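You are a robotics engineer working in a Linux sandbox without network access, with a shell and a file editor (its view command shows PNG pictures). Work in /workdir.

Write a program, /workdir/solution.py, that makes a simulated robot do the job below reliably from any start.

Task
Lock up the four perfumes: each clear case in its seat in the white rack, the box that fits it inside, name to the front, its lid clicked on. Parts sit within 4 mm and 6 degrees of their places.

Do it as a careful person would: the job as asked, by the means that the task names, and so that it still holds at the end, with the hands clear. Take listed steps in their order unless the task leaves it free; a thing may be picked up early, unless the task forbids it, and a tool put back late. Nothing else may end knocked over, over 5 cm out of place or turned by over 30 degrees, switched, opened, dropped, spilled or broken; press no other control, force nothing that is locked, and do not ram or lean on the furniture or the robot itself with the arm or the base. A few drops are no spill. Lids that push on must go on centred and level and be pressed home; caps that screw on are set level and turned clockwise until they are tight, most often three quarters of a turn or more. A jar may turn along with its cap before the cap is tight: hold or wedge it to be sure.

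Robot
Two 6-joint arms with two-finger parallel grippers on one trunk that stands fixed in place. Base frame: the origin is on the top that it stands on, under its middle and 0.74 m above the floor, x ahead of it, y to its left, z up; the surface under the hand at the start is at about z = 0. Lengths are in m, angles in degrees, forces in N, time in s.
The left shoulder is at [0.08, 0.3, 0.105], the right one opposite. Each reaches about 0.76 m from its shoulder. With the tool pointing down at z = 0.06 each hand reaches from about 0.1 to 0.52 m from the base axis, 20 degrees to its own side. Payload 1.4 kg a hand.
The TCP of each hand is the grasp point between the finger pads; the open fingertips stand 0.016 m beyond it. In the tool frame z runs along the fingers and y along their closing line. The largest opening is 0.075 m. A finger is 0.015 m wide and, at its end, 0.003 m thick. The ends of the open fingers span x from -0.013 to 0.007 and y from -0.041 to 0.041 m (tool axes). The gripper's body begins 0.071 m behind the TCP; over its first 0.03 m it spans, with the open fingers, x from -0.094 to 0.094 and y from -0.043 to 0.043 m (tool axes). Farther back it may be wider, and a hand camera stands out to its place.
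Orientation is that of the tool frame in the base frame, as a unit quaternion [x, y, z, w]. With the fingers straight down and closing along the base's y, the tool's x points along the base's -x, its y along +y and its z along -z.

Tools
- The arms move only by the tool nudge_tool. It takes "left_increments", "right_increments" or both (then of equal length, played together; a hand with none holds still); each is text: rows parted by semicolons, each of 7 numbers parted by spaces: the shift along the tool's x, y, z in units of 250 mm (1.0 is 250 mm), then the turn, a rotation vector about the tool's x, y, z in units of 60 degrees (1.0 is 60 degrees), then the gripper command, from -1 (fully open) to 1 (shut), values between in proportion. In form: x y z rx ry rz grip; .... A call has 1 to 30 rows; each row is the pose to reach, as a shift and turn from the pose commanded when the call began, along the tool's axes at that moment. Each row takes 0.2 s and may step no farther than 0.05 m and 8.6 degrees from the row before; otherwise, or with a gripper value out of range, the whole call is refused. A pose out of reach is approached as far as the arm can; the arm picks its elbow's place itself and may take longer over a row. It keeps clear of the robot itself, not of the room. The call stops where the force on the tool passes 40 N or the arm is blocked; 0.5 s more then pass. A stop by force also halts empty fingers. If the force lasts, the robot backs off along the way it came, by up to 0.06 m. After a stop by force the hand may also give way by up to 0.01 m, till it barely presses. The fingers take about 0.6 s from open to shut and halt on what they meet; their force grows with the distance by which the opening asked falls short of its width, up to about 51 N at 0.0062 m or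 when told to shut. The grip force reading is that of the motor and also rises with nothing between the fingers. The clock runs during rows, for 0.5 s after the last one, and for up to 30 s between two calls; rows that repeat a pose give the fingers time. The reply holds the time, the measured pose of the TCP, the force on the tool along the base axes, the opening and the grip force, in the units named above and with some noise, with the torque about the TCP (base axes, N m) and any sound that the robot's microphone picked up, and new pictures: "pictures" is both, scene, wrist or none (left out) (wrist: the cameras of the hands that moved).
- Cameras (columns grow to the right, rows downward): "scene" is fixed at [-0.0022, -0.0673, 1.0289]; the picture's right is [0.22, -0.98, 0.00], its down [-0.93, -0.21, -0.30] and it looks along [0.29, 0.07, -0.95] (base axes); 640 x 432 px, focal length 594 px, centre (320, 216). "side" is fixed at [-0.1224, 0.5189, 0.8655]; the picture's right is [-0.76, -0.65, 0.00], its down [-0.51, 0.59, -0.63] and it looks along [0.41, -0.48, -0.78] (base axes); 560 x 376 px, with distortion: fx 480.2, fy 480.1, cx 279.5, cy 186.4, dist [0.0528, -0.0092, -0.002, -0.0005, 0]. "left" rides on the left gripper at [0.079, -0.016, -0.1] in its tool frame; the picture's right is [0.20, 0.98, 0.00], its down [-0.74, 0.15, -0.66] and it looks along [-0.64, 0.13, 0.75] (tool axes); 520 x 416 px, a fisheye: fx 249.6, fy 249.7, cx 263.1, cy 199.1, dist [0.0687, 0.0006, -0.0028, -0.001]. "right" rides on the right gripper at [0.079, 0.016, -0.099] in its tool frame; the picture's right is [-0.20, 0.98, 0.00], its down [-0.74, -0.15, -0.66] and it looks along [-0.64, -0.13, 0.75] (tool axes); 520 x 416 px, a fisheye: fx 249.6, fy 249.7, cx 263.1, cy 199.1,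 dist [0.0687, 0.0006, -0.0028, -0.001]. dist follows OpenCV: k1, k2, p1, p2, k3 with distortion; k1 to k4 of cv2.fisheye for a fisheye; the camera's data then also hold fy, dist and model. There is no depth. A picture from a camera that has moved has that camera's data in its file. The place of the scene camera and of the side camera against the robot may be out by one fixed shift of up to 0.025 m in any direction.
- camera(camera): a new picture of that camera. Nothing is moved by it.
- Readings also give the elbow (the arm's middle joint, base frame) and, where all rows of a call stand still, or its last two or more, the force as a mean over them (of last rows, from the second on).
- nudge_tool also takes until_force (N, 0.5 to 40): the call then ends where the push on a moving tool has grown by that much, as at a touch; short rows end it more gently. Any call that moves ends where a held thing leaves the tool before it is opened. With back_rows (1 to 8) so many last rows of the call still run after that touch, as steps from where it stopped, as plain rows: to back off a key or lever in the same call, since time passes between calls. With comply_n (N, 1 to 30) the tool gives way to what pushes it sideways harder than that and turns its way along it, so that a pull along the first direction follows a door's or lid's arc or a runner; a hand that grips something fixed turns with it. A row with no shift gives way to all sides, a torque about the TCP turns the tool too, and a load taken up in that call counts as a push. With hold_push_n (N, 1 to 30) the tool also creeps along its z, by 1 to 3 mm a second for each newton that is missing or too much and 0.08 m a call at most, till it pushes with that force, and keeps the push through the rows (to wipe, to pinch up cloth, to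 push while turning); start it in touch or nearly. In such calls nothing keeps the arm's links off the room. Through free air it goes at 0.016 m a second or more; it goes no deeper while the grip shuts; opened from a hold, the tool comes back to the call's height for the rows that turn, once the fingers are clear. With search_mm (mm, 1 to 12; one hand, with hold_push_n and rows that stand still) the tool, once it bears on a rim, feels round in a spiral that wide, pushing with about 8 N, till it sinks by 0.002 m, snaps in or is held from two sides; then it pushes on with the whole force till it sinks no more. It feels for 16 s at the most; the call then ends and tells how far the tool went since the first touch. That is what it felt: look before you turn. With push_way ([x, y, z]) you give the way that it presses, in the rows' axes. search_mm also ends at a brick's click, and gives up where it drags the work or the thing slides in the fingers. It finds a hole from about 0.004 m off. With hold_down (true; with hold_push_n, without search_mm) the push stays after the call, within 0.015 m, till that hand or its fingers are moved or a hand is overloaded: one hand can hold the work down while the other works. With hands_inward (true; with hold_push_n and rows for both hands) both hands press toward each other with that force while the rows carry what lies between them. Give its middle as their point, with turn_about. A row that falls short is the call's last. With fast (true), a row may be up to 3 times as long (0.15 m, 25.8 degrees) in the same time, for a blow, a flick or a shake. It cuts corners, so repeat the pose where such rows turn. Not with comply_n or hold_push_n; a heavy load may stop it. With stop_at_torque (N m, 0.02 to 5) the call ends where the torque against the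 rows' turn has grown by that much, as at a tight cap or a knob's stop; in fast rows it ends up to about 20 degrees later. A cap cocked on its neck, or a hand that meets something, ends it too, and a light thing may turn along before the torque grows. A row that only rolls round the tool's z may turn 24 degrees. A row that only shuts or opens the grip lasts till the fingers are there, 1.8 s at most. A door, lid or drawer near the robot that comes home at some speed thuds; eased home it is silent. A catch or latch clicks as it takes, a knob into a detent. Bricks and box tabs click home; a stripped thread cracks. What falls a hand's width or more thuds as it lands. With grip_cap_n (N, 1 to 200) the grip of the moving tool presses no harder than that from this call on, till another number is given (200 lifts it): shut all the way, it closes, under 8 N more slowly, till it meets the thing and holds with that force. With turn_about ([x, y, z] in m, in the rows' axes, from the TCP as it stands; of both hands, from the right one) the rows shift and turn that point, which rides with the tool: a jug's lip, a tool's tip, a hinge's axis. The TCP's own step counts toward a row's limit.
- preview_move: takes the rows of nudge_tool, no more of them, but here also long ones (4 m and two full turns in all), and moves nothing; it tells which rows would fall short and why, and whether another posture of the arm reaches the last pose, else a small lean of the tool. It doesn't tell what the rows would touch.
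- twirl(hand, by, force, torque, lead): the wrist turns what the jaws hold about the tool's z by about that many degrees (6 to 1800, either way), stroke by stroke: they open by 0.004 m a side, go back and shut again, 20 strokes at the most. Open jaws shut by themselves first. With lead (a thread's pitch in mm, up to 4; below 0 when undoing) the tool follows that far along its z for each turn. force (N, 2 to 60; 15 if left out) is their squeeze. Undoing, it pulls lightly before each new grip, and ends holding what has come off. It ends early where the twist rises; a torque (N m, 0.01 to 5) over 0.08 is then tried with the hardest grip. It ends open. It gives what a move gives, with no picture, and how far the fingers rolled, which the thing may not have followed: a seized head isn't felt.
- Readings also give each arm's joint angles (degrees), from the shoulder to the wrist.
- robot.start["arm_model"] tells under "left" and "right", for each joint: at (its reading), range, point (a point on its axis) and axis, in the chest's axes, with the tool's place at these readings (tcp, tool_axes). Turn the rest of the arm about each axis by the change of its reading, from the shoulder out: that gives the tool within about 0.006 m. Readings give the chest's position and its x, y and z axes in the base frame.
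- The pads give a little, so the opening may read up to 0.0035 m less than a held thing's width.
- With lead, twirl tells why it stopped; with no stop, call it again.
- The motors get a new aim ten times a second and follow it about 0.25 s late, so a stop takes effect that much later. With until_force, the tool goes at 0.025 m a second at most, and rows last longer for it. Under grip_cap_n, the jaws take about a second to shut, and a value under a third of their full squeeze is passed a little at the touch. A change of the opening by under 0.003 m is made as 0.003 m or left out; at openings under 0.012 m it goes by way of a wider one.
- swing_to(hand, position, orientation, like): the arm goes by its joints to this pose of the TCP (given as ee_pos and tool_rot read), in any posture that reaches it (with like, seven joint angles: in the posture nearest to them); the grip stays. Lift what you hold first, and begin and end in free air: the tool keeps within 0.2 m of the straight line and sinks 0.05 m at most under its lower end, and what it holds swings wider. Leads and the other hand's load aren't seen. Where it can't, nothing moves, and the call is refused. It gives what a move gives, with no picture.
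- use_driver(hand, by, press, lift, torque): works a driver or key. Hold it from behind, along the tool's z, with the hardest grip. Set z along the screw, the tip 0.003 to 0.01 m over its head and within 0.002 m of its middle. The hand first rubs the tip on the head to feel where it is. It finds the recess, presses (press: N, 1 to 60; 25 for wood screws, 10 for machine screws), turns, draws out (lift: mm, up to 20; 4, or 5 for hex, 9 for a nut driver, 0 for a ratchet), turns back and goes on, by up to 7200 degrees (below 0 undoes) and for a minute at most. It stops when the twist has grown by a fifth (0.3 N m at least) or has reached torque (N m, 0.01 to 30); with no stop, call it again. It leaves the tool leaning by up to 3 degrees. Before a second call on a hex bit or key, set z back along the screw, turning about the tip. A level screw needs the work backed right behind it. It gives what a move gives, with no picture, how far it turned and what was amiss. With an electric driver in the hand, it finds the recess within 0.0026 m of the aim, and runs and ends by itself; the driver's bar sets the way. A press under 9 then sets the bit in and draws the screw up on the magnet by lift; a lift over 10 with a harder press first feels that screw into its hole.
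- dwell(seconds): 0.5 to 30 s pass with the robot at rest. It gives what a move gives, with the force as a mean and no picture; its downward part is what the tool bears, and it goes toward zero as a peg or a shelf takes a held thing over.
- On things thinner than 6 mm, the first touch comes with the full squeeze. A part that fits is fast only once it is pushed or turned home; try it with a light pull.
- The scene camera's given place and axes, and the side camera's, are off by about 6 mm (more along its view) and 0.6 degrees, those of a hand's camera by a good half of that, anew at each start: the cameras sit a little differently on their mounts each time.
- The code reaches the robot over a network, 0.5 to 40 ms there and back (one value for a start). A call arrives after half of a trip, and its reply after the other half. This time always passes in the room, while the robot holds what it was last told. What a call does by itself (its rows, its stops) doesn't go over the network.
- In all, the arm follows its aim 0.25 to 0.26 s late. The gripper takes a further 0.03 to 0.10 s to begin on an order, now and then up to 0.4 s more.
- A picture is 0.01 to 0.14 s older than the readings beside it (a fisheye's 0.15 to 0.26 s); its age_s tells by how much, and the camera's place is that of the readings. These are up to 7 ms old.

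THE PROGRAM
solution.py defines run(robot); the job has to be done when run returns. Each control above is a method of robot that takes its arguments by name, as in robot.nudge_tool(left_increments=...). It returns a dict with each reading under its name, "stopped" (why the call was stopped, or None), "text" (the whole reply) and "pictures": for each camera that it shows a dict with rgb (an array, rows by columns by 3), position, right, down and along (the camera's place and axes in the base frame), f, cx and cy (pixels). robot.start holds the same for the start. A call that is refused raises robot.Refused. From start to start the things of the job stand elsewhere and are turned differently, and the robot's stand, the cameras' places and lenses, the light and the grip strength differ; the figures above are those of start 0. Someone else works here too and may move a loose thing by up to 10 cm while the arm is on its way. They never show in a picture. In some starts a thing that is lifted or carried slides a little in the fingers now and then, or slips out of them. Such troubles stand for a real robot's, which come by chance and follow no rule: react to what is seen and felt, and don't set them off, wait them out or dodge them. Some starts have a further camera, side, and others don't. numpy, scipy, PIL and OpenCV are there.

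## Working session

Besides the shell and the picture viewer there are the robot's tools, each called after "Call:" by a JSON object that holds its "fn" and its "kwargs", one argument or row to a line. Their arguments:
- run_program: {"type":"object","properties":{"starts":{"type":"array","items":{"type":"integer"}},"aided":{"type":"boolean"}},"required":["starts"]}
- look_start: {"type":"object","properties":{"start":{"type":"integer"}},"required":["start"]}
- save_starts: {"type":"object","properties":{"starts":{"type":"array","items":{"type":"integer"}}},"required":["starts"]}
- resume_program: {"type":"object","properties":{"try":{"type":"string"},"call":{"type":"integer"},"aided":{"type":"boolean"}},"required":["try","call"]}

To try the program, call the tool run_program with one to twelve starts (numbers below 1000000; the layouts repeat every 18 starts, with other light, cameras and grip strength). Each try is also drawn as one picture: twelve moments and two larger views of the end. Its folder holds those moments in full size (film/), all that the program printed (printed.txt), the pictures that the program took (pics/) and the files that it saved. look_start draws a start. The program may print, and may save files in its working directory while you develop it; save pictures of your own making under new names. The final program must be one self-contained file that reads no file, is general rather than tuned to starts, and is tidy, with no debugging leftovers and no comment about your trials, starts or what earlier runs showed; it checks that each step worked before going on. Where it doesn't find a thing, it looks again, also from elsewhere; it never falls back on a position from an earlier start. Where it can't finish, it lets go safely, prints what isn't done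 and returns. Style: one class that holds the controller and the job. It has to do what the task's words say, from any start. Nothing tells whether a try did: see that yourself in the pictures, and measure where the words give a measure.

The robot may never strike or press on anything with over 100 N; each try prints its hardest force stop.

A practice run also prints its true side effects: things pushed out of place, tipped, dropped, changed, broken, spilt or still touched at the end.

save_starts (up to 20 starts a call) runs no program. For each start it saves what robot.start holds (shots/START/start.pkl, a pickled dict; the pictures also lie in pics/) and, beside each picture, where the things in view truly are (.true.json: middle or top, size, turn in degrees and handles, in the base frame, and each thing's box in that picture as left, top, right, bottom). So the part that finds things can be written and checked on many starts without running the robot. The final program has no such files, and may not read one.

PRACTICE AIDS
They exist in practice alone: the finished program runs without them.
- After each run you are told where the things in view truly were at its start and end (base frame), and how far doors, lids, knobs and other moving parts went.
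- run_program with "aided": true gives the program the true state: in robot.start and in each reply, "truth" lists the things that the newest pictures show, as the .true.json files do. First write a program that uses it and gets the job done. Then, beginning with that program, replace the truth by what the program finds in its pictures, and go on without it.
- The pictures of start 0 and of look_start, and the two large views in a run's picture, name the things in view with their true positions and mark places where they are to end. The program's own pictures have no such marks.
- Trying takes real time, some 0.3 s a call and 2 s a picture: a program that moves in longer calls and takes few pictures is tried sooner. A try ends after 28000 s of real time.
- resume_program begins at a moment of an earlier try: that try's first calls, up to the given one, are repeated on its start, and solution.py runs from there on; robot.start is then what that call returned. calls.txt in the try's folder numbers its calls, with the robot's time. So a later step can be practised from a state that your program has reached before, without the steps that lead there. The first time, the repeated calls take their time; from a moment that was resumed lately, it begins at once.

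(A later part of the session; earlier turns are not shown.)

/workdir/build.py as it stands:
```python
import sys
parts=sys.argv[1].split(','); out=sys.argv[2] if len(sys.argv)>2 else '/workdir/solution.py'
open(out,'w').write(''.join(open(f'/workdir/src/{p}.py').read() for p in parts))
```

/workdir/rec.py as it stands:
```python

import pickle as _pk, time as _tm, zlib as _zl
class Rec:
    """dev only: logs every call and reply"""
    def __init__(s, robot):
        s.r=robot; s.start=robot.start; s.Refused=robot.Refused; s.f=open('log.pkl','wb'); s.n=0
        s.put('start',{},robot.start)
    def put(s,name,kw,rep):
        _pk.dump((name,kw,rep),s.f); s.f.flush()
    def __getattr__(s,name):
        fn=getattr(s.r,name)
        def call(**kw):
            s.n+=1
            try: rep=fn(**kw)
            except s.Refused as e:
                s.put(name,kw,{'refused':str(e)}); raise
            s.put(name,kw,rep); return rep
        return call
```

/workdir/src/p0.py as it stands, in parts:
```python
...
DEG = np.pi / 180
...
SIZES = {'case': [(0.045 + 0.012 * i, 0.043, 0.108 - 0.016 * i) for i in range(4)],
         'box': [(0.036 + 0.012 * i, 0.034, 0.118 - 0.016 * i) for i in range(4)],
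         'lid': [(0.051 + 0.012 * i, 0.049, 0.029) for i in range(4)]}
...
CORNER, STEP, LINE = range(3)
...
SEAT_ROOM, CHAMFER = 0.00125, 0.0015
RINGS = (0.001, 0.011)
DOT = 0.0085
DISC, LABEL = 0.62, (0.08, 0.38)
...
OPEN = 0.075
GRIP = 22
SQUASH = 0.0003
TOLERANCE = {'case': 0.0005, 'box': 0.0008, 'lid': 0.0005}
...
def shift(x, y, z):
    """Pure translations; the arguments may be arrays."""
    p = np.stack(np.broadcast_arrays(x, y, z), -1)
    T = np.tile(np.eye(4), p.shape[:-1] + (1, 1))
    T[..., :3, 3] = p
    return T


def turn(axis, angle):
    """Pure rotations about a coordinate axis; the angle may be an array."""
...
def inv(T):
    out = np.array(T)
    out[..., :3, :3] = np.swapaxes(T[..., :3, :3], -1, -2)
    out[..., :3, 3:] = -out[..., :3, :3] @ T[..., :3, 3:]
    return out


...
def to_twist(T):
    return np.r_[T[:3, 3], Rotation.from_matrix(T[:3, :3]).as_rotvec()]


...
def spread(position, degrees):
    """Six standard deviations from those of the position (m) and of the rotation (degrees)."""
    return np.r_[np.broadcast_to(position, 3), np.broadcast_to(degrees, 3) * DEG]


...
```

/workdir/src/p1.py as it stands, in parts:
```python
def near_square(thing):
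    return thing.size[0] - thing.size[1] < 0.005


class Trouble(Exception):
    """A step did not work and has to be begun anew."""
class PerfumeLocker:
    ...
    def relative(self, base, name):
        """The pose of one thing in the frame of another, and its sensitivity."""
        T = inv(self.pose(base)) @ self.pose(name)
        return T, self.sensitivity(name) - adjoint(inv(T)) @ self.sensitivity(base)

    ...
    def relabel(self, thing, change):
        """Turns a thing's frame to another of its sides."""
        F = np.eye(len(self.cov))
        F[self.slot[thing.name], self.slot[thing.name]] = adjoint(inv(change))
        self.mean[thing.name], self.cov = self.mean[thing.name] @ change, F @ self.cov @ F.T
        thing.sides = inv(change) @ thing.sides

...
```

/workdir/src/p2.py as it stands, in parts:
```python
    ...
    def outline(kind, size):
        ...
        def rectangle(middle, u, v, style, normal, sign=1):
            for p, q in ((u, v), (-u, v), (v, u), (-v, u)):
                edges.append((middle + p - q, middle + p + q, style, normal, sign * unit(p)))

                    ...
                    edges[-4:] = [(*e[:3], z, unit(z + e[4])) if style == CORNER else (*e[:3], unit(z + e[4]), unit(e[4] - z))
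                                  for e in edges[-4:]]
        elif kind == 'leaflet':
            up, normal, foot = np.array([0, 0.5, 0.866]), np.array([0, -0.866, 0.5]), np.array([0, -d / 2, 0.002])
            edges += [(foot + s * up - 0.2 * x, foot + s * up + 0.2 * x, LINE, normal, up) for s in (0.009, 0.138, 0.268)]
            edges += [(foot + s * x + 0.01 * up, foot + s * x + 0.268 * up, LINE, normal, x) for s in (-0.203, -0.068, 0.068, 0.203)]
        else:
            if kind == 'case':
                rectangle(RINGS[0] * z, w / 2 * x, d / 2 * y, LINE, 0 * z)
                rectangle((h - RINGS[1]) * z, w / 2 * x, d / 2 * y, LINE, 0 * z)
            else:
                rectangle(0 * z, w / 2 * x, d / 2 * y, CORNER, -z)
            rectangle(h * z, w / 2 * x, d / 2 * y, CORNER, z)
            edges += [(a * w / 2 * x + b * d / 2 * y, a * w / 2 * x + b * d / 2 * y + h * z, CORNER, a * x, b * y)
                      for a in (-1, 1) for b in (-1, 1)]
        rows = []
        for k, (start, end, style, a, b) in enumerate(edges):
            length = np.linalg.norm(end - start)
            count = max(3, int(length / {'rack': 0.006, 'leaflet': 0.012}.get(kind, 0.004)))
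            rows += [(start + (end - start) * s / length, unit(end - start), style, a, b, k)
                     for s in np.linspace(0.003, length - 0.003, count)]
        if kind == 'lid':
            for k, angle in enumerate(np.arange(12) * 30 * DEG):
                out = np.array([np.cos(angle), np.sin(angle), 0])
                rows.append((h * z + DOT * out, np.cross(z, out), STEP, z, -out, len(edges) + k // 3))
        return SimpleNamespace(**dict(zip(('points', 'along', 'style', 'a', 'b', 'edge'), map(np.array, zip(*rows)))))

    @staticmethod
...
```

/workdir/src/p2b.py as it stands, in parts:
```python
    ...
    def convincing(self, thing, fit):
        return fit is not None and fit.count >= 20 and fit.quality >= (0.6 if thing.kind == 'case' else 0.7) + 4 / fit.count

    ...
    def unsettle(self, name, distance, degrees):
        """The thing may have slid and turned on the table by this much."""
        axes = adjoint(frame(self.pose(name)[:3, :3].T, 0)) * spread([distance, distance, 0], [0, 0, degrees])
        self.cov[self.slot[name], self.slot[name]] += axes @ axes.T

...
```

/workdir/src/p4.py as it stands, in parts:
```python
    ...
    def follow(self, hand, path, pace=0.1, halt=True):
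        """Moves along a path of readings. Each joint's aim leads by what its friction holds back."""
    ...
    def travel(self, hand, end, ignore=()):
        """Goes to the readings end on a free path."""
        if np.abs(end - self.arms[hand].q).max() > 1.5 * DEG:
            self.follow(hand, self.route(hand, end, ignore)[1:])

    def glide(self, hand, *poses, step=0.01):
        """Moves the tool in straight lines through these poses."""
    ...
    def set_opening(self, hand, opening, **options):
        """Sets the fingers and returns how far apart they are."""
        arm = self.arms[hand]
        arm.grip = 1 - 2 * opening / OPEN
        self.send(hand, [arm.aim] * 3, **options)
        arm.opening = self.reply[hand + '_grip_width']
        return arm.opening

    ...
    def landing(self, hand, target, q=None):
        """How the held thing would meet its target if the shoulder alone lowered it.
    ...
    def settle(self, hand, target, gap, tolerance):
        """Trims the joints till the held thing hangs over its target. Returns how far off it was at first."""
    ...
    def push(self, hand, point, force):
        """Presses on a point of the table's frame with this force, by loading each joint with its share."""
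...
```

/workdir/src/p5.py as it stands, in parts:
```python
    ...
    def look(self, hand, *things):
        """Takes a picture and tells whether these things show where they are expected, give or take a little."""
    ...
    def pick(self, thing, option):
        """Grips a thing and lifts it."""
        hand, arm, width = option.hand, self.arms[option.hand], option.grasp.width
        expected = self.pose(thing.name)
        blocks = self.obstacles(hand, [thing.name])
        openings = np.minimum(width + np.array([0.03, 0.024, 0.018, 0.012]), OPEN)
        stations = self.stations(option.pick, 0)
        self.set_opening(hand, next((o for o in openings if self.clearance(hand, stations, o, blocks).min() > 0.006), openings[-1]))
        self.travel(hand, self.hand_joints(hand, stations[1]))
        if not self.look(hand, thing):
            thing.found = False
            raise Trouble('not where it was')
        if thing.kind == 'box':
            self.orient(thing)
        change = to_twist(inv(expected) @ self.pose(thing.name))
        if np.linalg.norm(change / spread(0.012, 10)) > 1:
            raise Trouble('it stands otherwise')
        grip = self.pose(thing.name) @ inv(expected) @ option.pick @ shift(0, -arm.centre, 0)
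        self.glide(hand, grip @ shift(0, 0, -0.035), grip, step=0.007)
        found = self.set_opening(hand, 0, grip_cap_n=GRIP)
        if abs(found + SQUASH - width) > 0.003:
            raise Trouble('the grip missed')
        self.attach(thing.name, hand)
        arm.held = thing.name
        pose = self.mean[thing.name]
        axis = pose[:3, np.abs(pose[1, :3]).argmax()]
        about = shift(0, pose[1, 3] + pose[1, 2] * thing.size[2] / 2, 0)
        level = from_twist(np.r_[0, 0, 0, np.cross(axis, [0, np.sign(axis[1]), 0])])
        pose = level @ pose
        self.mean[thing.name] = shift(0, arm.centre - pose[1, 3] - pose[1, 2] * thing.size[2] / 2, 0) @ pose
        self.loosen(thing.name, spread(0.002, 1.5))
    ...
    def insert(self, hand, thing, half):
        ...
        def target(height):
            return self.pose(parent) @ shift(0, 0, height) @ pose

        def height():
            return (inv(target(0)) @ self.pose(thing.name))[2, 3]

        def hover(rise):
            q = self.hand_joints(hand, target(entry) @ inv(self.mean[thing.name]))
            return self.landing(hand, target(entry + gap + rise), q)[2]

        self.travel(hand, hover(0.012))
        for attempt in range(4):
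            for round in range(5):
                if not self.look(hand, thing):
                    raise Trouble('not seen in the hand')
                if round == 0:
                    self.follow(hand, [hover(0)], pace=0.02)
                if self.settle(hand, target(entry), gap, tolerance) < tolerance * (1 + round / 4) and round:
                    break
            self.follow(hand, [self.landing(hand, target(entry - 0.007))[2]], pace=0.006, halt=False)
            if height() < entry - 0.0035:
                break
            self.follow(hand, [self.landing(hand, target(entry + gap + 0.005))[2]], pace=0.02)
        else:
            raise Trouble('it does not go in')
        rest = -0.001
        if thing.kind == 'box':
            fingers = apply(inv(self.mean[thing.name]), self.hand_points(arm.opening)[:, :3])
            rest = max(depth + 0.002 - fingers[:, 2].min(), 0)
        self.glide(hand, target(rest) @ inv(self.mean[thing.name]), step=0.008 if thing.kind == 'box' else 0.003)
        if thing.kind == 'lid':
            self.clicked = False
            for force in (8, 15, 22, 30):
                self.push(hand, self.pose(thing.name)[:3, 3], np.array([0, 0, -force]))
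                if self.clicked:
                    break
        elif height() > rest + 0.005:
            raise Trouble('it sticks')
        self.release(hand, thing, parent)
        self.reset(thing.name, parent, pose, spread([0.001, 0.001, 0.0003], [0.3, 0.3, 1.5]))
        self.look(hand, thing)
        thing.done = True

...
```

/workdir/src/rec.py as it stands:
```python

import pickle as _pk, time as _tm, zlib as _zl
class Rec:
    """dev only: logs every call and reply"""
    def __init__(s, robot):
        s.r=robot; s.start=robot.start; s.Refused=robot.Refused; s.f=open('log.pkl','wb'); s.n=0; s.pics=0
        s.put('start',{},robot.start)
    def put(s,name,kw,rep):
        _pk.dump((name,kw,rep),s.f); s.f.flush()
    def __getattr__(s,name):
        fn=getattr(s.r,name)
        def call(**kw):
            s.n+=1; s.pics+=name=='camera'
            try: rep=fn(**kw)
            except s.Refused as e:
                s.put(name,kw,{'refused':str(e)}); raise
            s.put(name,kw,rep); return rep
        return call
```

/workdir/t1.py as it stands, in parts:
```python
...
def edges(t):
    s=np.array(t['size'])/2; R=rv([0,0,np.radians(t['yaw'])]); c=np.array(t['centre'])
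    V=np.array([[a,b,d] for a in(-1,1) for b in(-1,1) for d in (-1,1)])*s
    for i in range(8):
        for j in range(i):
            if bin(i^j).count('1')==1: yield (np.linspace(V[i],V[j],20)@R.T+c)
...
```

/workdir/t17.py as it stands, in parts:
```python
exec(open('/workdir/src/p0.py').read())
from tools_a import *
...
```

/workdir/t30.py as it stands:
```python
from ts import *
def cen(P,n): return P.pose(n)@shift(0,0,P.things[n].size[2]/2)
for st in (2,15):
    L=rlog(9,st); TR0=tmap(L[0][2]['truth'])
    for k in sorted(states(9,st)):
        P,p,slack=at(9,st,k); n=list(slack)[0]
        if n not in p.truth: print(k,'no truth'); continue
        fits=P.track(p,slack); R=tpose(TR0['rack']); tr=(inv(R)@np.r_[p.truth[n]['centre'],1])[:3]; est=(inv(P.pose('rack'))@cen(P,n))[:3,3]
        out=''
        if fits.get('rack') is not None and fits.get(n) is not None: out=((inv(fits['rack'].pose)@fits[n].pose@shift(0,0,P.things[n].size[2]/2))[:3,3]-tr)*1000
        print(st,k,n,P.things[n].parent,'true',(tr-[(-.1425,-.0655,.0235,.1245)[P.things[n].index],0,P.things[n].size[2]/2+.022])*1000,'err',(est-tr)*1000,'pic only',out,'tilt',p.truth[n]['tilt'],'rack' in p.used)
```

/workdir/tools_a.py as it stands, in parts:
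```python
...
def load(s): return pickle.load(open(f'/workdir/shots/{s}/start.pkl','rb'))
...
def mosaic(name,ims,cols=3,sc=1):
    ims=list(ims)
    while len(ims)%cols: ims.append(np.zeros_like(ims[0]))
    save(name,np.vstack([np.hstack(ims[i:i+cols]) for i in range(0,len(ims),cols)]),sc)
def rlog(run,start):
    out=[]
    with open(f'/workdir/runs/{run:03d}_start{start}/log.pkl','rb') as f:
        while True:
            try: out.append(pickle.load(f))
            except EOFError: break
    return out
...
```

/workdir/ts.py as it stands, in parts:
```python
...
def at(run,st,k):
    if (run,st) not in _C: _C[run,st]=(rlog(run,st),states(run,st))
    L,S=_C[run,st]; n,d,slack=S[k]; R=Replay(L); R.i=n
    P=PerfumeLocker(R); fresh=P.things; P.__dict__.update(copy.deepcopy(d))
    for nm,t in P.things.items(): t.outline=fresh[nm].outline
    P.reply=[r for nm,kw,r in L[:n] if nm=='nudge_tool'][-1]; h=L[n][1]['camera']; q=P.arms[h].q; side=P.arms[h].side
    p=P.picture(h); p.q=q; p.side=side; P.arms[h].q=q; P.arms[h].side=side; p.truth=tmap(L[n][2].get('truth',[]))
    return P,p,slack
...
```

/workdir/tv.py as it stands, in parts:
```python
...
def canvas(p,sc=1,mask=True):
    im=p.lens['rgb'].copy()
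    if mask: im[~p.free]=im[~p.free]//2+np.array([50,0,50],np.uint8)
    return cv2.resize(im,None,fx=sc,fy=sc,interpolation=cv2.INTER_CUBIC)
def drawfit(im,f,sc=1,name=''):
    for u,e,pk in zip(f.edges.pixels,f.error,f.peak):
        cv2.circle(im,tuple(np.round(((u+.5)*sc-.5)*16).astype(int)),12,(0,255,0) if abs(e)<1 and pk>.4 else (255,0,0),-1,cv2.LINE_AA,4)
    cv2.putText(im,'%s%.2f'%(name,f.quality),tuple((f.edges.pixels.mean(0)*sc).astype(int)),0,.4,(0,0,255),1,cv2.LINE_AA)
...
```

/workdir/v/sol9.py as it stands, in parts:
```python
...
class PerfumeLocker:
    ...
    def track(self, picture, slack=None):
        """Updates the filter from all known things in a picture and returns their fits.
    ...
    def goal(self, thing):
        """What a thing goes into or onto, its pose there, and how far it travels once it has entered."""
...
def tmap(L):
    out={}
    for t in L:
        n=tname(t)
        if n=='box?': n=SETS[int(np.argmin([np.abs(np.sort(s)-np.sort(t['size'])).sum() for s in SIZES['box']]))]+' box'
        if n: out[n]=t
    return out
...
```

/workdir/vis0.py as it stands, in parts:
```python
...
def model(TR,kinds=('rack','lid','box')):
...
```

```bash
cd /workdir && python3 - <<'E'
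import re
p=open('src/p0.py').read()
p=p.replace("RINGS = (0.001, 0.011)\n","RINGS, RING_INSET = (0.0011, 0.0109), 0.0005\nROUNDING = {'case': (0.5, 0), 'box': (0.1, 0.00023), 'lid': (0.34, 0.00011)}  # how far corners seem cut: pixels, m\n")
open('src/p0.py','w').write(p)
p=open('src/p2.py').read()
p=p.replace("""                rectangle(RINGS[0] * z, w / 2 * x, d / 2 * y, LINE, 0 * z)
                rectangle((h - RINGS[1]) * z, w / 2 * x, d / 2 * y, LINE, 0 * z)
""","""                for height in (RINGS[0], h - RINGS[1]):
                    rectangle(height * z, (w / 2 - RING_INSET) * x, (d / 2 - RING_INSET) * y, LINE, 0 * z)
""")
p=p.replace("""        return SimpleNamespace(
            pixels=pixels[shown], normal=(normal * outward)[shown], inner""","""        blur, radius = ROUNDING.get(thing.kind, (0, 0))
        cut = (corner & ~inner) * (blur + radius * (np.abs(gradient) * np.abs(model.a + model.b)).sum(1))
        pixels = pixels - cut[:, None] * normal * outward
        return SimpleNamespace(
            pixels=pixels[shown], normal=(normal * outward)[shown], inner""")
open('src/p2.py','w').write(p)
E
head -20 tp.py; python3 t30.py
```

```text
import sys,time
exec(''.join(open(f'/workdir/src/{p}.py').read() for p in ('p0','p1','p2','p2b','p3','p4','dev')))
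from tools_a import *
np.set_printoptions(precision=3,suppress=True,linewidth=200)
def tname0(k):
    if k=='perfume rack': return 'rack'
    if k=='perfume rack leaflet': return 'leaflet'
    if k.startswith('box') and k[3:].isdigit(): return SETS[(int(k[3:])-36)//12]+' box'
    if k.endswith('security case'): return k.split()[0]+' case'
    if k.endswith('case lid'): return k.split()[0]+' lid'
def layout(s):
    T={}
    for x in [x for x in list(range(22))+[23,36,39,54]+list(range(1000,1012)) if x%18==s%18]: T.update(truth(x))
    return {tname0(k):shift(t['centre'][0],t['centre'][1],0)@turn(2,t['yaw']*DEG) for k,t in T.items() if tname0(k)}
def make(s):
    P=PerfumeLocker(SimpleNamespace(start=load(s))); L=layout(s)
    L.setdefault('leaflet',shift(L['rack'][0,3]+.2,L['rack'][1,3]+.03,0)@turn(2,-np.pi/2))
    for k,T in L.items(): P.reset(k,None,T,np.zeros(6))
    for h in SIDE: P.arms[h].q=PARK.copy()
    P.clutter=max(T[1,3] for k,T in L.items() if 'case' in k)+.08
2 13 squat case None true [-377.5  -53.6  -22. ] err [-1.3 -1.8 -0. ] pic only [-1.3 -2.  -0.3] tilt 0 True
2 14 squat case right true [-374.5  -54.6    9. ] err [-2.1 -0.3  0.2] pic only [-2.2 -0.4 -0.6] tilt 0 True
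2 15 squat case right true [-1.5 -3.1 17. ] err [-2.1  2.  -1.7] pic only [-1.9  1.7 -1.6] tilt 4 True
2 16 squat case right true [ 2.5 -0.2 11. ] err [-2.2  1.6 -1.5] pic only [-1.9  1.5 -1.6] tilt 2 True
2 17 squat case right true [ 2.5  0.8 11. ] err [-2.4  2.2 -1.5] pic only [-2.4  2.2 -2. ] tilt 2 True
2 18 squat case right true [ 2.5  0.8 11. ] err [-2.9  1.6 -1.2] pic only [-2.8  1.4 -1.6] tilt 3 True
2 19 squat case right true [ 2.5  0.8 11. ] err [-2.6  1.8 -1.4] pic only [-2.5  1.7 -1.9] tilt 3 True
2 20 squat case rack true [  1.5  -0.2 -14. ] err [-2.9  1.8 -1.2] pic only [-4.2  2.  -2.5] tilt 0 True
2 21 broad case None true [-375.3   72.2  -22. ] err [-7.2 -1.3 -0. ] pic only  tilt 0 False
2 22 broad case left true [-377.5   61.2    6. ] err [-6.3 -1.3 -0.1] pic only  tilt 1 False
2 23 broad case left true [ 4.5  0.5 22. ] err [-2.2  0.  -0.1] pic only [-6.   0.5 -2.7] tilt 3 False
2 24 broad case left true [ 3.5 -0.5 11. ] err [-1.8  0.6  0.5] pic only [0.6 0.3 0.3] tilt 2 False
2 25 broad case left true [ 5.5 -0.5 10. ] err [-2.4  0.9  0.6] pic only [0.2 0.4 0.3] tilt 2 False
2 26 broad case left true [ 4.5 -1.5 10. ] err [ 1.2  1.2 -1.3] pic only [ 1.3  1.  -1.4] tilt 2 True
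2 27 broad case left true [ 5.5 -0.5 10. ] err [-2.5  0.6  0.3] pic only [ 0.5  0.4 -0.7] tilt 2 False
2 28 broad case left true [ 3.5 -2.5  6. ] err [-2.9  1.   1.1] pic only [0.5 0.9 0.2] tilt 1 False
2 29 broad case left true [ 4.5 -0.5 13. ] err [ 0.4 -0.3  0.6] pic only [ 0.7 -0.2  0.3] tilt 2 True
2 30 broad case left true [ 1.5 -0.4 11. ] err [ 0.7 -0.2  0.6] pic only [ 0.6 -0.3  0.5] tilt 2 True
2 31 broad case left true [ 2.5 -0.5 11. ] err [0.2 0.  0.4] pic only [0.2 0.1 0.3] tilt 2 True
2 32 broad case left true [ 2.5 -0.5  7. ] err [ 0.3 -0.3  1.1] pic only [-0.2 -0.   0.8] tilt 2 False
2 33 broad case rack true [  1.5  -0.4 -14. ] err [ 0.6  0.7 -1.2] pic only [ 0.5  0.6 -1. ] tilt 0 True
2 34 slim case None true [-198.2   21.6  -22. ] err [-2.  -1.5 -0. ] pic only [-2.4 -0.9  1.5] tilt 0 True
2 35 slim case left true [-200.2   20.6    4. ] err [-2.3 -1.5  1.4] pic only [-1.7 -1.   1.4] tilt 1 True
2 36 slim case left true [ 2.5 -0.9 19. ] err [ 0.7 -0.4 -0.3] pic only [ 0.8 -0.3 -0.5] tilt 3 True
2 37 slim case left true [ 1.5  0.1 10. ] err [ 0.7 -1.3  0.7] pic only [ 0.2 -0.8 -0.3] tilt 2 False
2 38 slim case left true [ 1.5 -0.9 10. ] err [ 0.6 -0.1  1. ] pic only [ 0.4  0.3 -0.2] tilt 2 False
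2 39 slim case left true [ 2.5  0.1 10. ] err [-0.1 -0.8  1. ] pic only [-0.2 -0.8  0.2] tilt 2 False
2 40 slim case left true [ 2.5  0.1 10. ] err [-0.5 -0.6  0.4] pic only [-0.4 -0.4  0.1] tilt 2 True
2 41 slim case left true [2.5 0.1 7. ] err [-0.6 -0.6  0.7] pic only [-0.6 -0.5  0.8] tilt 2 True
2 42 slim case left true [ 2.5  0.1 12. ] err [ 0.  -0.6  1.2] pic only [-0.4 -0.3  0.7] tilt 3 False
2 43 slim case left true [ 2.5  1.1 11. ] err [-0.1 -1.   0.9] pic only [-0.1 -0.8  0.4] tilt 3 False
2 44 slim case left true [2.5 0.1 9. ] err [-0.6 -0.6  1. ] pic only [-0.5 -0.3  0.6] tilt 2 True
2 45 slim case left true [ 1.5  0.1 10. ] err [ 0.6 -0.4  0.7] pic only [ 0.3 -0.1 -0.1] tilt 2 False
2 46 slim case rack true [  0.5   0.1 -14. ] err [ 1.  -0.4 -1.2] pic only [ 0.9 -0.4 -0.5] tilt 0 True
2 47 tall case None true [-242.7  -66.3  -22. ] err [-1.  -1.9 -0. ] pic only [-0.9 -0.5 -0.4] tilt 0 True
15 13 squat case None true [-355.3 -107.7  -22. ] err [-2.3  2.6 -0. ] pic only [-0.9  1.5 -0.2] tilt 0 False
15 14 squat case left true [-354.6 -111.7    7. ] err [-3.1  3.  -0. ] pic only  tilt 0 False
15 15 squat case left true [-1.5 -0.7 26. ] err [ 0.7  0.8 -1. ] pic only [ 0.9  0.9 -1.5] tilt 2 True
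15 16 squat case left true [-3.3 -2.  12. ] err [ 0.6 -0.5 -1.5] pic only [-0.2 -1.8 -1.5] tilt 1 False
15 17 squat case left true [-1.5 -0.7 10. ] err [ 0.9  0.9 -1.2] pic only [ 0.8  1.  -1.3] tilt 1 True
15 18 squat case left true [-3.3 -2.   0. ] err [ 1.5 -0.2 -0.9] pic only [ 0.4 -1.7  0.1] tilt 1 False
15 19 squat case left true [-3.5 -1.   9. ] err [ 1.3  0.5 -0.7] pic only [ 1.3  0.5 -1.1] tilt 1 True
15 20 squat case left true [-2.5 -0.8  9. ] err [ 0.6 -0.7  0.2] pic only [ 0.4 -1.   0.4] tilt 1 True
15 21 squat case left true [-2.5 -0.8  9. ] err [ 1.5 -0.3 -0.1] pic only [ 1.1 -0.7 -0. ] tilt 1 True
15 22 squat case left true [-2.5 -0.8  9. ] err [ 1.7  0.6 -0.9] pic only [ 1.8  0.7 -1.4] tilt 1 True
15 23 squat case left true [-1.5 -0.7  8. ] err [ 1.1  0.6 -0.9] pic only [ 1.2  0.6 -1.4] tilt 1 True
15 24 squat case left true [-3.3 -2.   9. ] err [ 1.   0.5 -0.7] pic only [ 0.9  0.5 -1.1] tilt 1 True
15 25 squat case left true [-2.3 -1.8  9. ] err [ 1.3  0.4 -0.3] pic only [ 0.7  0.  -0.6] tilt 1 False
15 26 squat case left true [-2.3 -1.8  9. ] err [ 1.4  0.3 -0.7] pic only [ 0.8 -0.2 -0.9] tilt 1 False
15 27 squat case left true [-1.5 -0.7 11. ] err [ 0.8  0.3 -0.2] pic only [ 0.8  0.4 -0.7] tilt 1 True
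15 28 squat case left true [-2.3 -1.8  0. ] err [1.4 0.2 0. ] pic only [ 1.1  0.  -0.6] tilt 0 False
15 29 squat case left true [-1.5 -0.7  8. ] err [ 0.6  0.6 -0.1] pic only [ 0.7  0.7 -0.7] tilt 1 True
15 30 squat case left true [-1.7  0.3  7. ] err [ 1.   0.9 -0.2] pic only [ 1.1  0.8 -0.6] tilt 1 True
15 31 squat case left true [-1.7  0.3  5. ] err [ 0.9  0.3 -0.4] pic only [ 0.8  0.2 -0.7] tilt 1 True
15 32 squat case left true [-1.7  0.3  8. ] err [ 0.6 -1.6 -0.2] pic only [ 0.6 -0.  -1. ] tilt 1 False
```

```bash
cd /workdir && cat > ts2.py <<'E'
from ts import *
# zoomed crop around the slack thing: raw | with fits
run,st=int(sys.argv[1]),int(sys.argv[2]); ims=[]; sc=4
for k in map(int,sys.argv[3:]):
    P,p,slack=at(run,st,k); fits=P.track(p,slack); raw=canvas(p,sc,False); im=raw.copy()
    for n,f in fits.items():
        if f is not None: drawfit(im,f,sc)
    f=fits[list(slack)[0]]; c=f.edges.pixels.mean(0) if f is not None else np.array([260,208])
    x=int(np.clip(c[0]-110,0,300))*sc; y=int(np.clip(c[1]-110,0,196))*sc
    ims+=[raw[y:y+220*sc,x:x+220*sc],im[y:y+220*sc,x:x+220*sc]]
    print(k,{n:(round(f.quality,2),f.count) for n,f in fits.items() if f is not None})
mosaic('m0',ims,2)
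E
python3 ts2.py 9 2 17 20
```

```text
17 {'rack': (np.float64(0.78), 170), 'slim lid': (np.float64(0.67), 79), 'tall lid': (np.float64(1.0), 67), 'squat lid': (np.float64(1.0), 36), 'slim case': (np.float64(0.75), 96), 'broad case': (np.float64(0.61), 88), 'broad lid': (np.float64(0.77), 22), 'squat case': (np.float64(0.82), 119)}
20 {'rack': (np.float64(0.83), 204), 'slim lid': (np.float64(0.75), 53), 'tall lid': (np.float64(1.0), 47), 'slim case': (np.float64(0.66), 127), 'squat lid': (np.float64(1.0), 28), 'broad case': (np.float64(0.51), 88), 'broad box': (np.float64(1.0), 26), 'tall box': (np.float64(0.94), 32), 'tall case': (np.float64(0.68), 22), 'squat case': (np.float64(0.86), 132)}
```

View /workdir/v/m0.png

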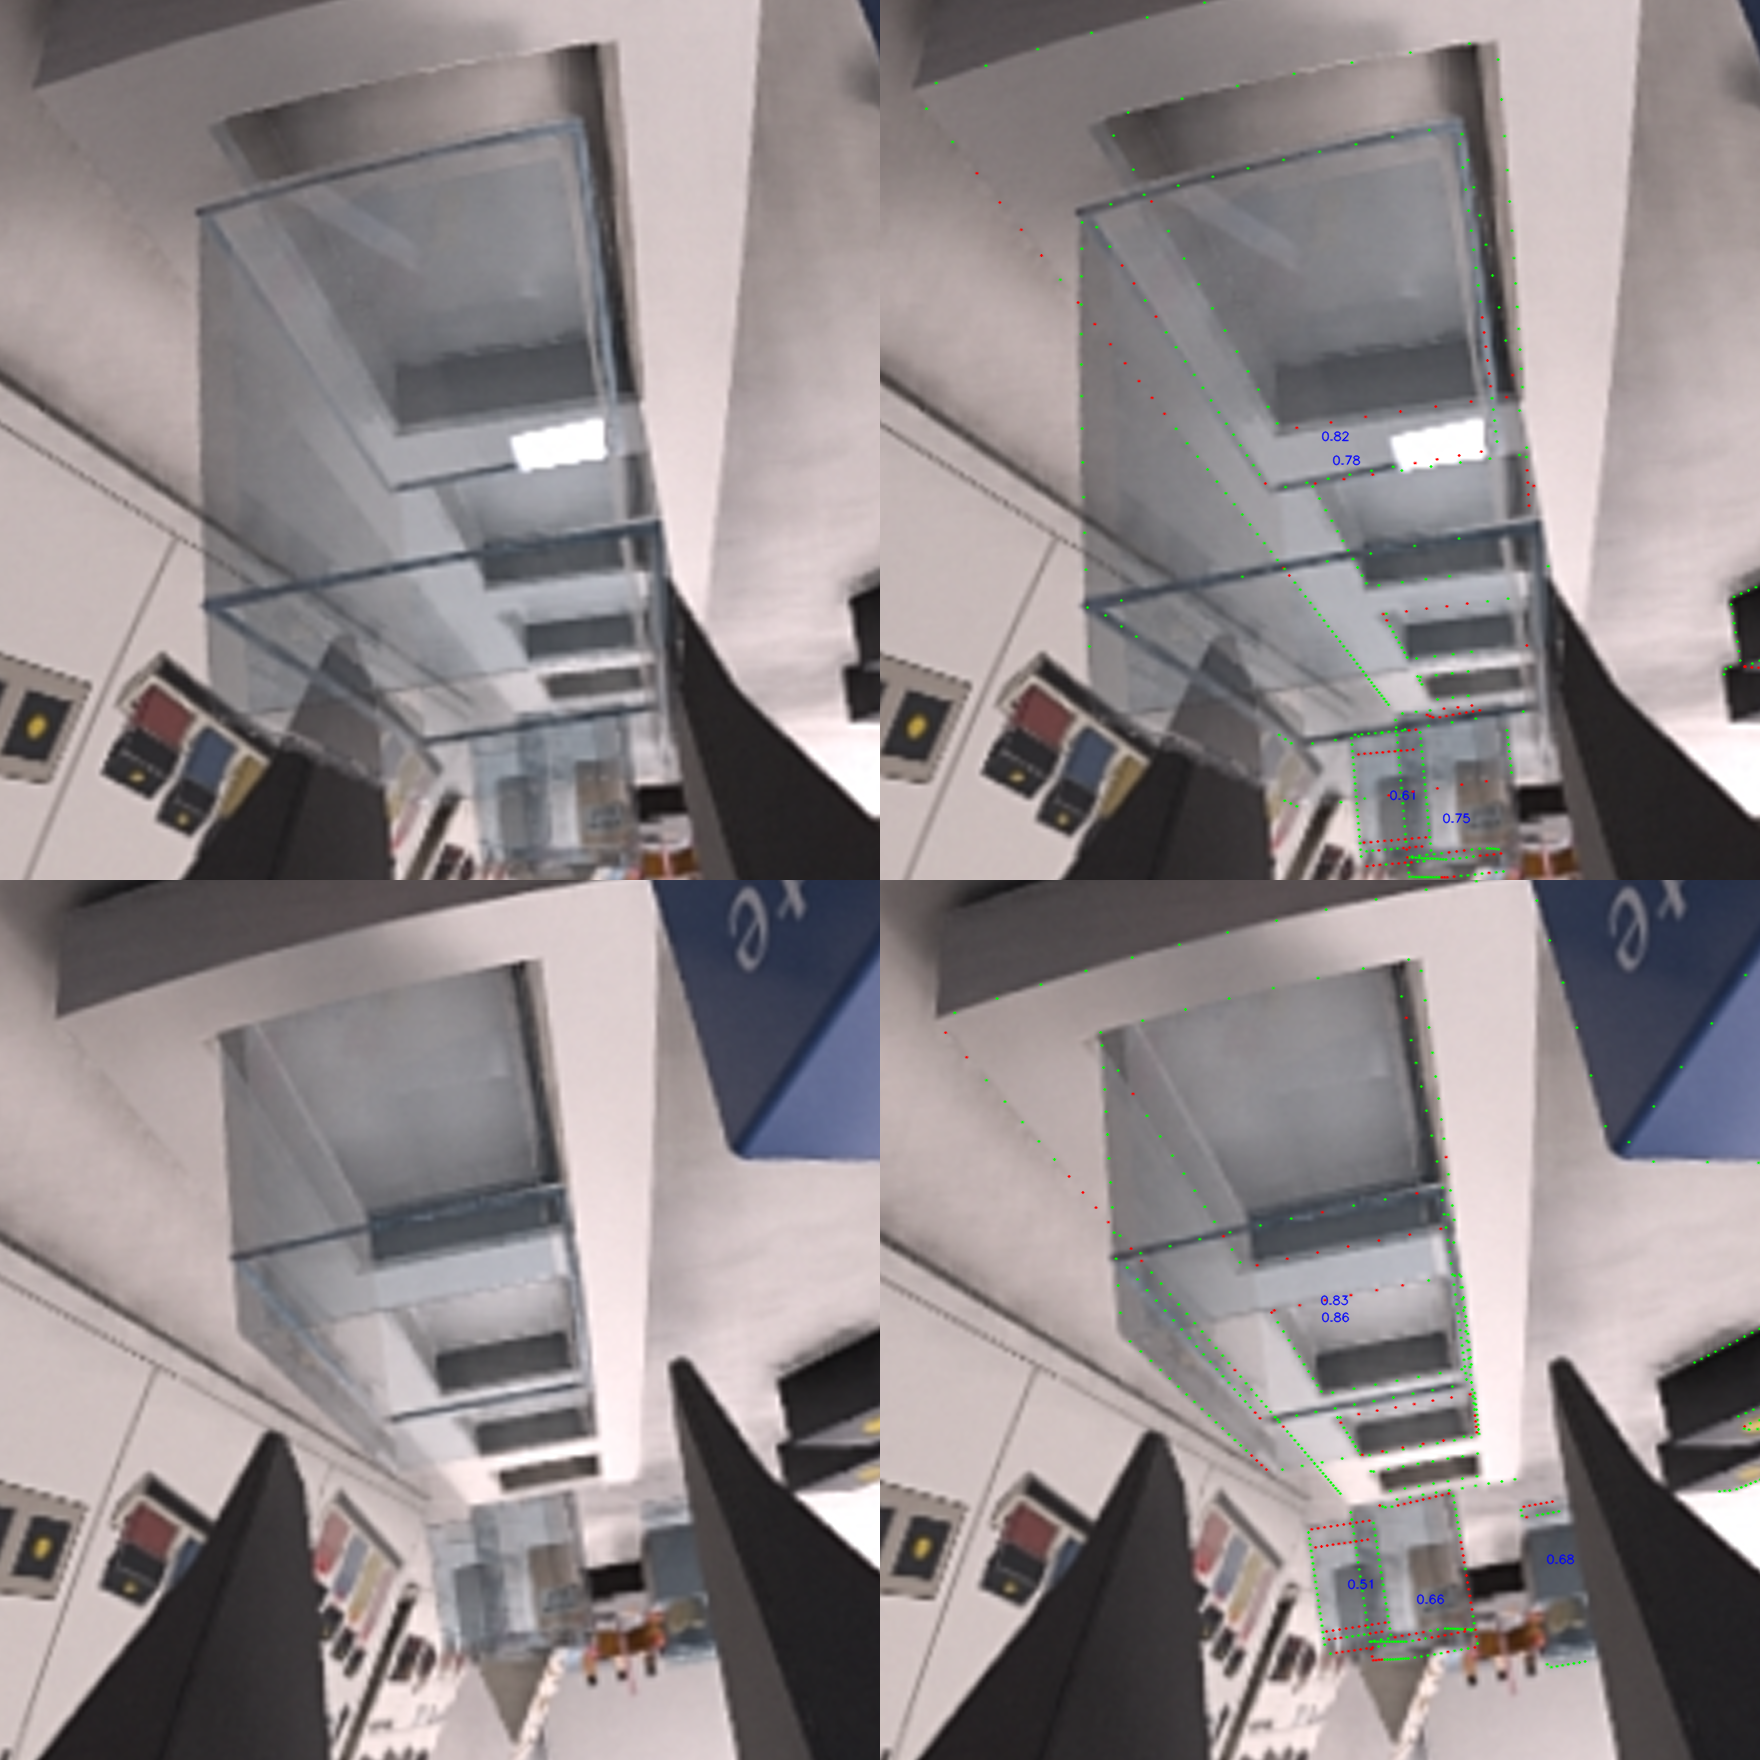

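```bash
cd /workdir && head -5 runs/009_start2/calls.txt | cut -c1-200; sed -n '33,37p' runs/009_start2/calls.txt | cut -c1-200; tail -2 runs/009_start2/calls.txt | cut -c1-200; python3 - <<'E'
from tools_a import *
L=rlog(9,2); print(len(L)); print(L[35][2]['text']); print(L[35][2].keys()); print(L[37][2]['truth'][:3])
E
```

```text
1 4.0 s nudge_tool
2 7.9 s nudge_tool
3 9.4 s nudge_tool
4 9.4 s camera
5 16.0 s nudge_tool
33 92.5 s camera
34 95.4 s nudge_tool
35 98.7 s nudge_tool
36 100.4 s nudge_tool
37 100.5 s camera
185 441.5 s nudge_tool
186 444.8 s nudge_tool
187
t: 98.7
left_ee_pos: [0.2214, 0.3005, 0.2595]
left_tool_rot: [-0.001, 0.944, 0.0, 0.33]
left_force: [0.9, 0.6, 0.3]
left_mean force: [0.29, 0.71, 0.37]
left_ft_torque: [0.02, 0.04, -0.02]
left_grip_width: 0.0751
left_finger_force: 0.0
left_joint angles: [-0.2, -38.8, 0.0, 102.0, 78.3, 89.9, -0.1]
left_elbow: [-0.0851, 0.299, 0.3109]
right_ee_pos: [0.343, 0.2206, 0.0683]
right_tool_rot: [-0.628, 0.682, 0.239, 0.288]
right_force: [-2.3, -5.3, 0.2]
right_mean force: [-1.8, -4.12, -0.35]
right_ft_torque: [0.05, -0.01, 0.05]
right_grip_width: 0.0425
right_finger_force: 17.1
right_joint angles: [58.4, 47.0, 0.0, 59.2, 32.4, 73.7, -20.7]
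right_elbow: [0.1719, -0.1182, 0.2848]
right joints allow a turn about the tool's z of: [140.0, -100.0]
chest position: [-0.0001, -0.0002, 0.105]
chest axes: [[1.0, 0.0, 0.0], [0.0, 1.0, 0.0], [0.0, 0.0, 1.0]]
dict_keys(['stopped', 'text', 't', 'left_ee_pos', 'left_tool_rot', 'left_force', 'left_mean force', 'left_ft_torque', 'left_grip_width', 'left_finger_force', 'left_joint angles', 'left_elbow', 'right_ee_pos', 'right_tool_rot', 'right_force', 'right_mean force', 'right_ft_torque', 'right_grip_width', 'right_finger_force', 'right_joint angles', 'right_elbow', "right joints allow a turn about the tool's z of", 'chest position', 'chest axes', 'truth', 'pictures'])
[{'name': 'perfume rack', 'centre': [0.412, -0.052, 0.011], 'size': [0.36, 0.08, 0.022], 'yaw': -89.0, 'tilt': 0, 'foot_top_z': [0.0, 0.022]}, {'name': 'tall security case', 'centre': [0.339, 0.332, 0.054], 'size': [0.045, 0.043, 0.108], 'yaw': -86.0, 'tilt': 0, 'foot_top_z': [0.0, 0.108]}, {'name': 'perfume box', 'centre': [0.489, -0.3, 0.059], 'size': [0.036, 0.034, 0.118], 'yaw': 157.0, 'tilt': 0, 'foot_top_z': [0.0, 0.118]}]
```

```bash
cd /workdir && python3 - <<'E'
p=open('src/p5.py').read()
p=p.replace("""        found = self.set_opening(hand, 0, grip_cap_n=GRIP)
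        if abs(found + SQUASH - width) > 0.003:
            raise Trouble('the grip missed')
""","""        found = self.set_opening(hand, 0, grip_cap_n=GRIP[thing.kind]) + SQUASH
        other = thing.size[:2].sum() - width
        if near_square(thing) and thing.kind != 'box' and abs(found - other) < min(abs(found - width), 0.002):
            self.set_opening(hand, found + 0.014)
            self.glide(hand, self.pose(hand) @ shift(0, 0, -0.045))
            self.relabel(thing, turn(2, np.pi / 2))
            self.unsettle(thing.name, 0.003, 3)
            raise Trouble('it stands otherwise')
        if abs(found - width) > 0.003:
            raise Trouble('the grip missed')
""")
a=p.index("        self.travel(hand, hover(0.012))"); b=p.index("        rest = -0.001")
p=p[:a]+"""        self.travel(hand, hover(0.012))
        for attempt in range(4):
            for round in range(3):
                if not self.look(hand, thing):
                    raise Trouble('not seen in the hand')
                if round == 0:
                    self.follow(hand, [hover(0)], pace=0.02)
                if self.settle(hand, target(entry), gap, tolerance) < 2 * tolerance and round:
                    break
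            self.follow(hand, [self.landing(hand, target(entry - 0.007))[2]], pace=0.006, halt=False)
            self.look(hand, thing)
            if height() > entry - 0.0035:
                self.push(hand, self.pose(thing.name)[:3, 3], np.array([0, 0, -8]))
                self.look(hand, thing)
            if height() < entry - 0.0035:
                break
            self.follow(hand, [self.landing(hand, target(entry + gap + 0.005))[2]], pace=0.02)
        else:
            raise Trouble('it does not go in')
"""+p[b:]
p=p.replace("""                if self.clicked:
                    break
""","""                self.look(hand, thing)
                if self.clicked:
                    break
""")
open('src/p5.py','w').write(p)
p=open('src/p0.py').read()
p=p.replace("GRIP = 22\n","GRIP = {'case': 30, 'box': 22, 'lid': 35}\n")
open('src/p0.py','w').write(p)
p=open('src/p2b.py').read()
p=p.replace("(0.6 if thing.kind == 'case' else 0.7)","(0.6 if thing.kind in ('case', 'rack') else 0.7)")
open('src/p2b.py','w').write(p)
E
cat > src/dev2.py <<'E'

import os as _os
np.set_printoptions(precision=1,suppress=True,linewidth=200)
TRUTH={}; MM=spread(.001,1)
def _wrap(name,before=None,after=None):
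    fn=getattr(PerfumeLocker,name,None)
    if fn is None: return
    def w(s,*a,**k):
        if before: before(s,*a,**k)
        r=fn(s,*a,**k)
        if after: after(s,r,*a,**k)
        return r
    setattr(PerfumeLocker,name,w)
def _sn(n): return n[:2]+n.split()[-1][0] if ' ' in n else n[:4]
_OUT=[]
def _say(s,*a): print('[%d %.0fs]'%(s.robot.n,s.reply['t']),*a,file=_OUT[0],flush=True)
def _state(s): return {k:v for k,v in s.__dict__.items() if k not in('robot',) and k[0]!='_'}
def _ck(s,*a,**k): _pk.dump((s.robot.pics,_state(s),TRUTH),open('ck_%d.pkl'%s.robot.n,'wb'))
_wrap('handle',before=_ck)
_wrap('plan',after=lambda s,o,t:_say(s,'PLAN',t.name,o.hand,'c%.1f w%d t%d half%d'%(o.cost,o.grasp.width*1000,round(o.grasp.tilt/DEG),o.half),'at',s.pose(t.name)[:2,3]*1000,'' if o.spot is None else 'spot %s'%(o.spot[:2,3]*1000)))
def _tb(s,p,slack=None):
    s._before={n:s.relative(p.hand,n)[0] for n,t in s.things.items() if t.found}
    if slack is not None:
        d=_state(s); d['things']={n:SimpleNamespace(**{k:v for k,v in t.__dict__.items() if k!='outline'}) for n,t in s.things.items()}; d.pop('reply')
        with open('states.pkl','ab') as f: _pk.dump((s.robot.pics,s.robot.n,d,slack),f)
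def _true(s,n):
    t=s.things[n]; par,pose,depth=s.goal(t); TRUTH.update(tmap(s.robot.last.get('truth',[])))
    if n not in TRUTH or par not in TRUTH: return ''
    a,b=TRUTH[n],TRUTH[par]; R=turn(2,-b['yaw']*DEG)[:3,:3]
    if par!='rack' and R[1,0]<0: R=turn(2,np.pi)[:3,:3]@R
    v=R@(np.array(a['centre'])-b['centre'])+[0,0,(s.things[par].size[2]-t.size[2])/2]-pose[:3,3]
    if np.abs(v[:2]).max()>.03: return ''
    P=s.pose(par); P=P@turn(2,np.pi) if P[1,0]>0 else P
    e=(inv(P@pose)@s.pose(n)@shift(0,0,t.size[2]/2))[:3,3]-[0,0,t.size[2]/2]
    return ' EST%s TRUE%s y%d t%d/%d'%(e*1000,v*1000,(a['yaw']-b['yaw']+90)%180-90,a['tilt'],b['tilt'])
def _ta(s,fits,p,slack=None):
    if slack is None: return
    out=' '.join('%s%s:%d/%d'%('*' if n in slack else '',_sn(n),f.quality*100,f.count)+('' if n in p.used else '!') for n,f in fits.items() if f is not None and (n in slack or n=='rack' or any(s.things[m].index==s.things[n].index and s.things[n].kind=='case' for m in slack)))
    for n in slack:
        out+=' d%s'%(to_twist(inv(s._before[n])@s.relative(p.hand,n)[0])/MM)
        if s.things[n].kind in SIZES: out+=_true(s,n)
    _say(s,' pic',s.robot.pics,p.hand[0],out)
_wrap('track',_tb,_ta)
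_wrap('set_opening',after=lambda s,r,h,o,**k:o==0 and _say(s,' grip %.1f f%.1f centre %.1f'%(r*1000,s.reply[h+'_finger_force'],s.arms[h].centre*1000)))
def _sb(s,h,target,gap,tol): s._e0=s.landing(h,target)[0]/MM; s._n0=s.robot.n
def _sa(s,r,h,target,gap,tol):
    e,J,q=s.landing(h,target); _say(s,' settle',s._e0[:2],'->',(e/MM)[[0,1,3,4,5]],'n',s.robot.n-s._n0,'h %.1f'%((s.arms[h].q-q)[1]*J[2,1]*1000))
_wrap('settle',_sb,_sa)
def _rel(s,h):
    n=s.arms[h].held
    if not n: return ''
    par,pose,depth=s.goal(s.things[n]); T=inv(s.pose(par)@pose)@s.pose(n)
    if T[0,0]<0: T=turn(2,np.pi)@T
    return to_twist(T)/MM
def _fa(s,r,h,path,pace=.1,halt=True):
    if not halt and s.arms[h].held and abs(_rel(s,h)[:2]).max()<30: _say(s,' moved F',np.array(s.reply[h+'_force']),'rel',_rel(s,h))
_wrap('follow',after=_fa)
_wrap('push',after=lambda s,r,h,pt,f:_say(s,' push',f,'rel',_rel(s,h),'clicked',s.clicked))
def _sda(s,r,h,*a,**k):
    extra=[l for l in s.reply['text'].split('\n') if not l.startswith(('t:','left_','right_','chest','left joints','right joints','stops so'))]
    if extra: _say(s,' NOTE',extra)
_wrap('send',after=_sda)
_wrap('orient',after=lambda s,r,b:_say(s,' orient',b.name,'%.2f'%r))
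def run(robot):
    _OUT.append(open('dbg.txt','w')); t0=_tm.time(); rec=Rec(robot); P=PerfumeLocker(rec); TRUTH.update(tmap(robot.start.get('truth',[])))
    try:
        if robot.start.get('t',1)>0:
            path=open('/workdir/resume.txt').read().strip(); rec.pics,d,T=_pk.load(open(path,'rb')); rec.n=int(path.split('_')[-1][:-4]); TRUTH.update(T)
            for n,t in d['things'].items(): t.outline=P.things[n].outline
            P.__dict__.update(d); P.survey=lambda:None
        P.run()
    finally: print('calls',rec.n,'pics',rec.pics,'sim %.0f real %.0f cpu %.0f'%(P.reply['t'],_tm.time()-t0,_tm.process_time()))
E
sed -i "s/s.put(name,kw,rep); return rep/s.put(name,kw,rep); s.last=rep; return rep/" src/rec.py
python3 build.py rec,p0,p1,p2,p2b,p3,p4,p5,dev,dev2 && python3 -c "import solution"
```

```text
(no output)
```

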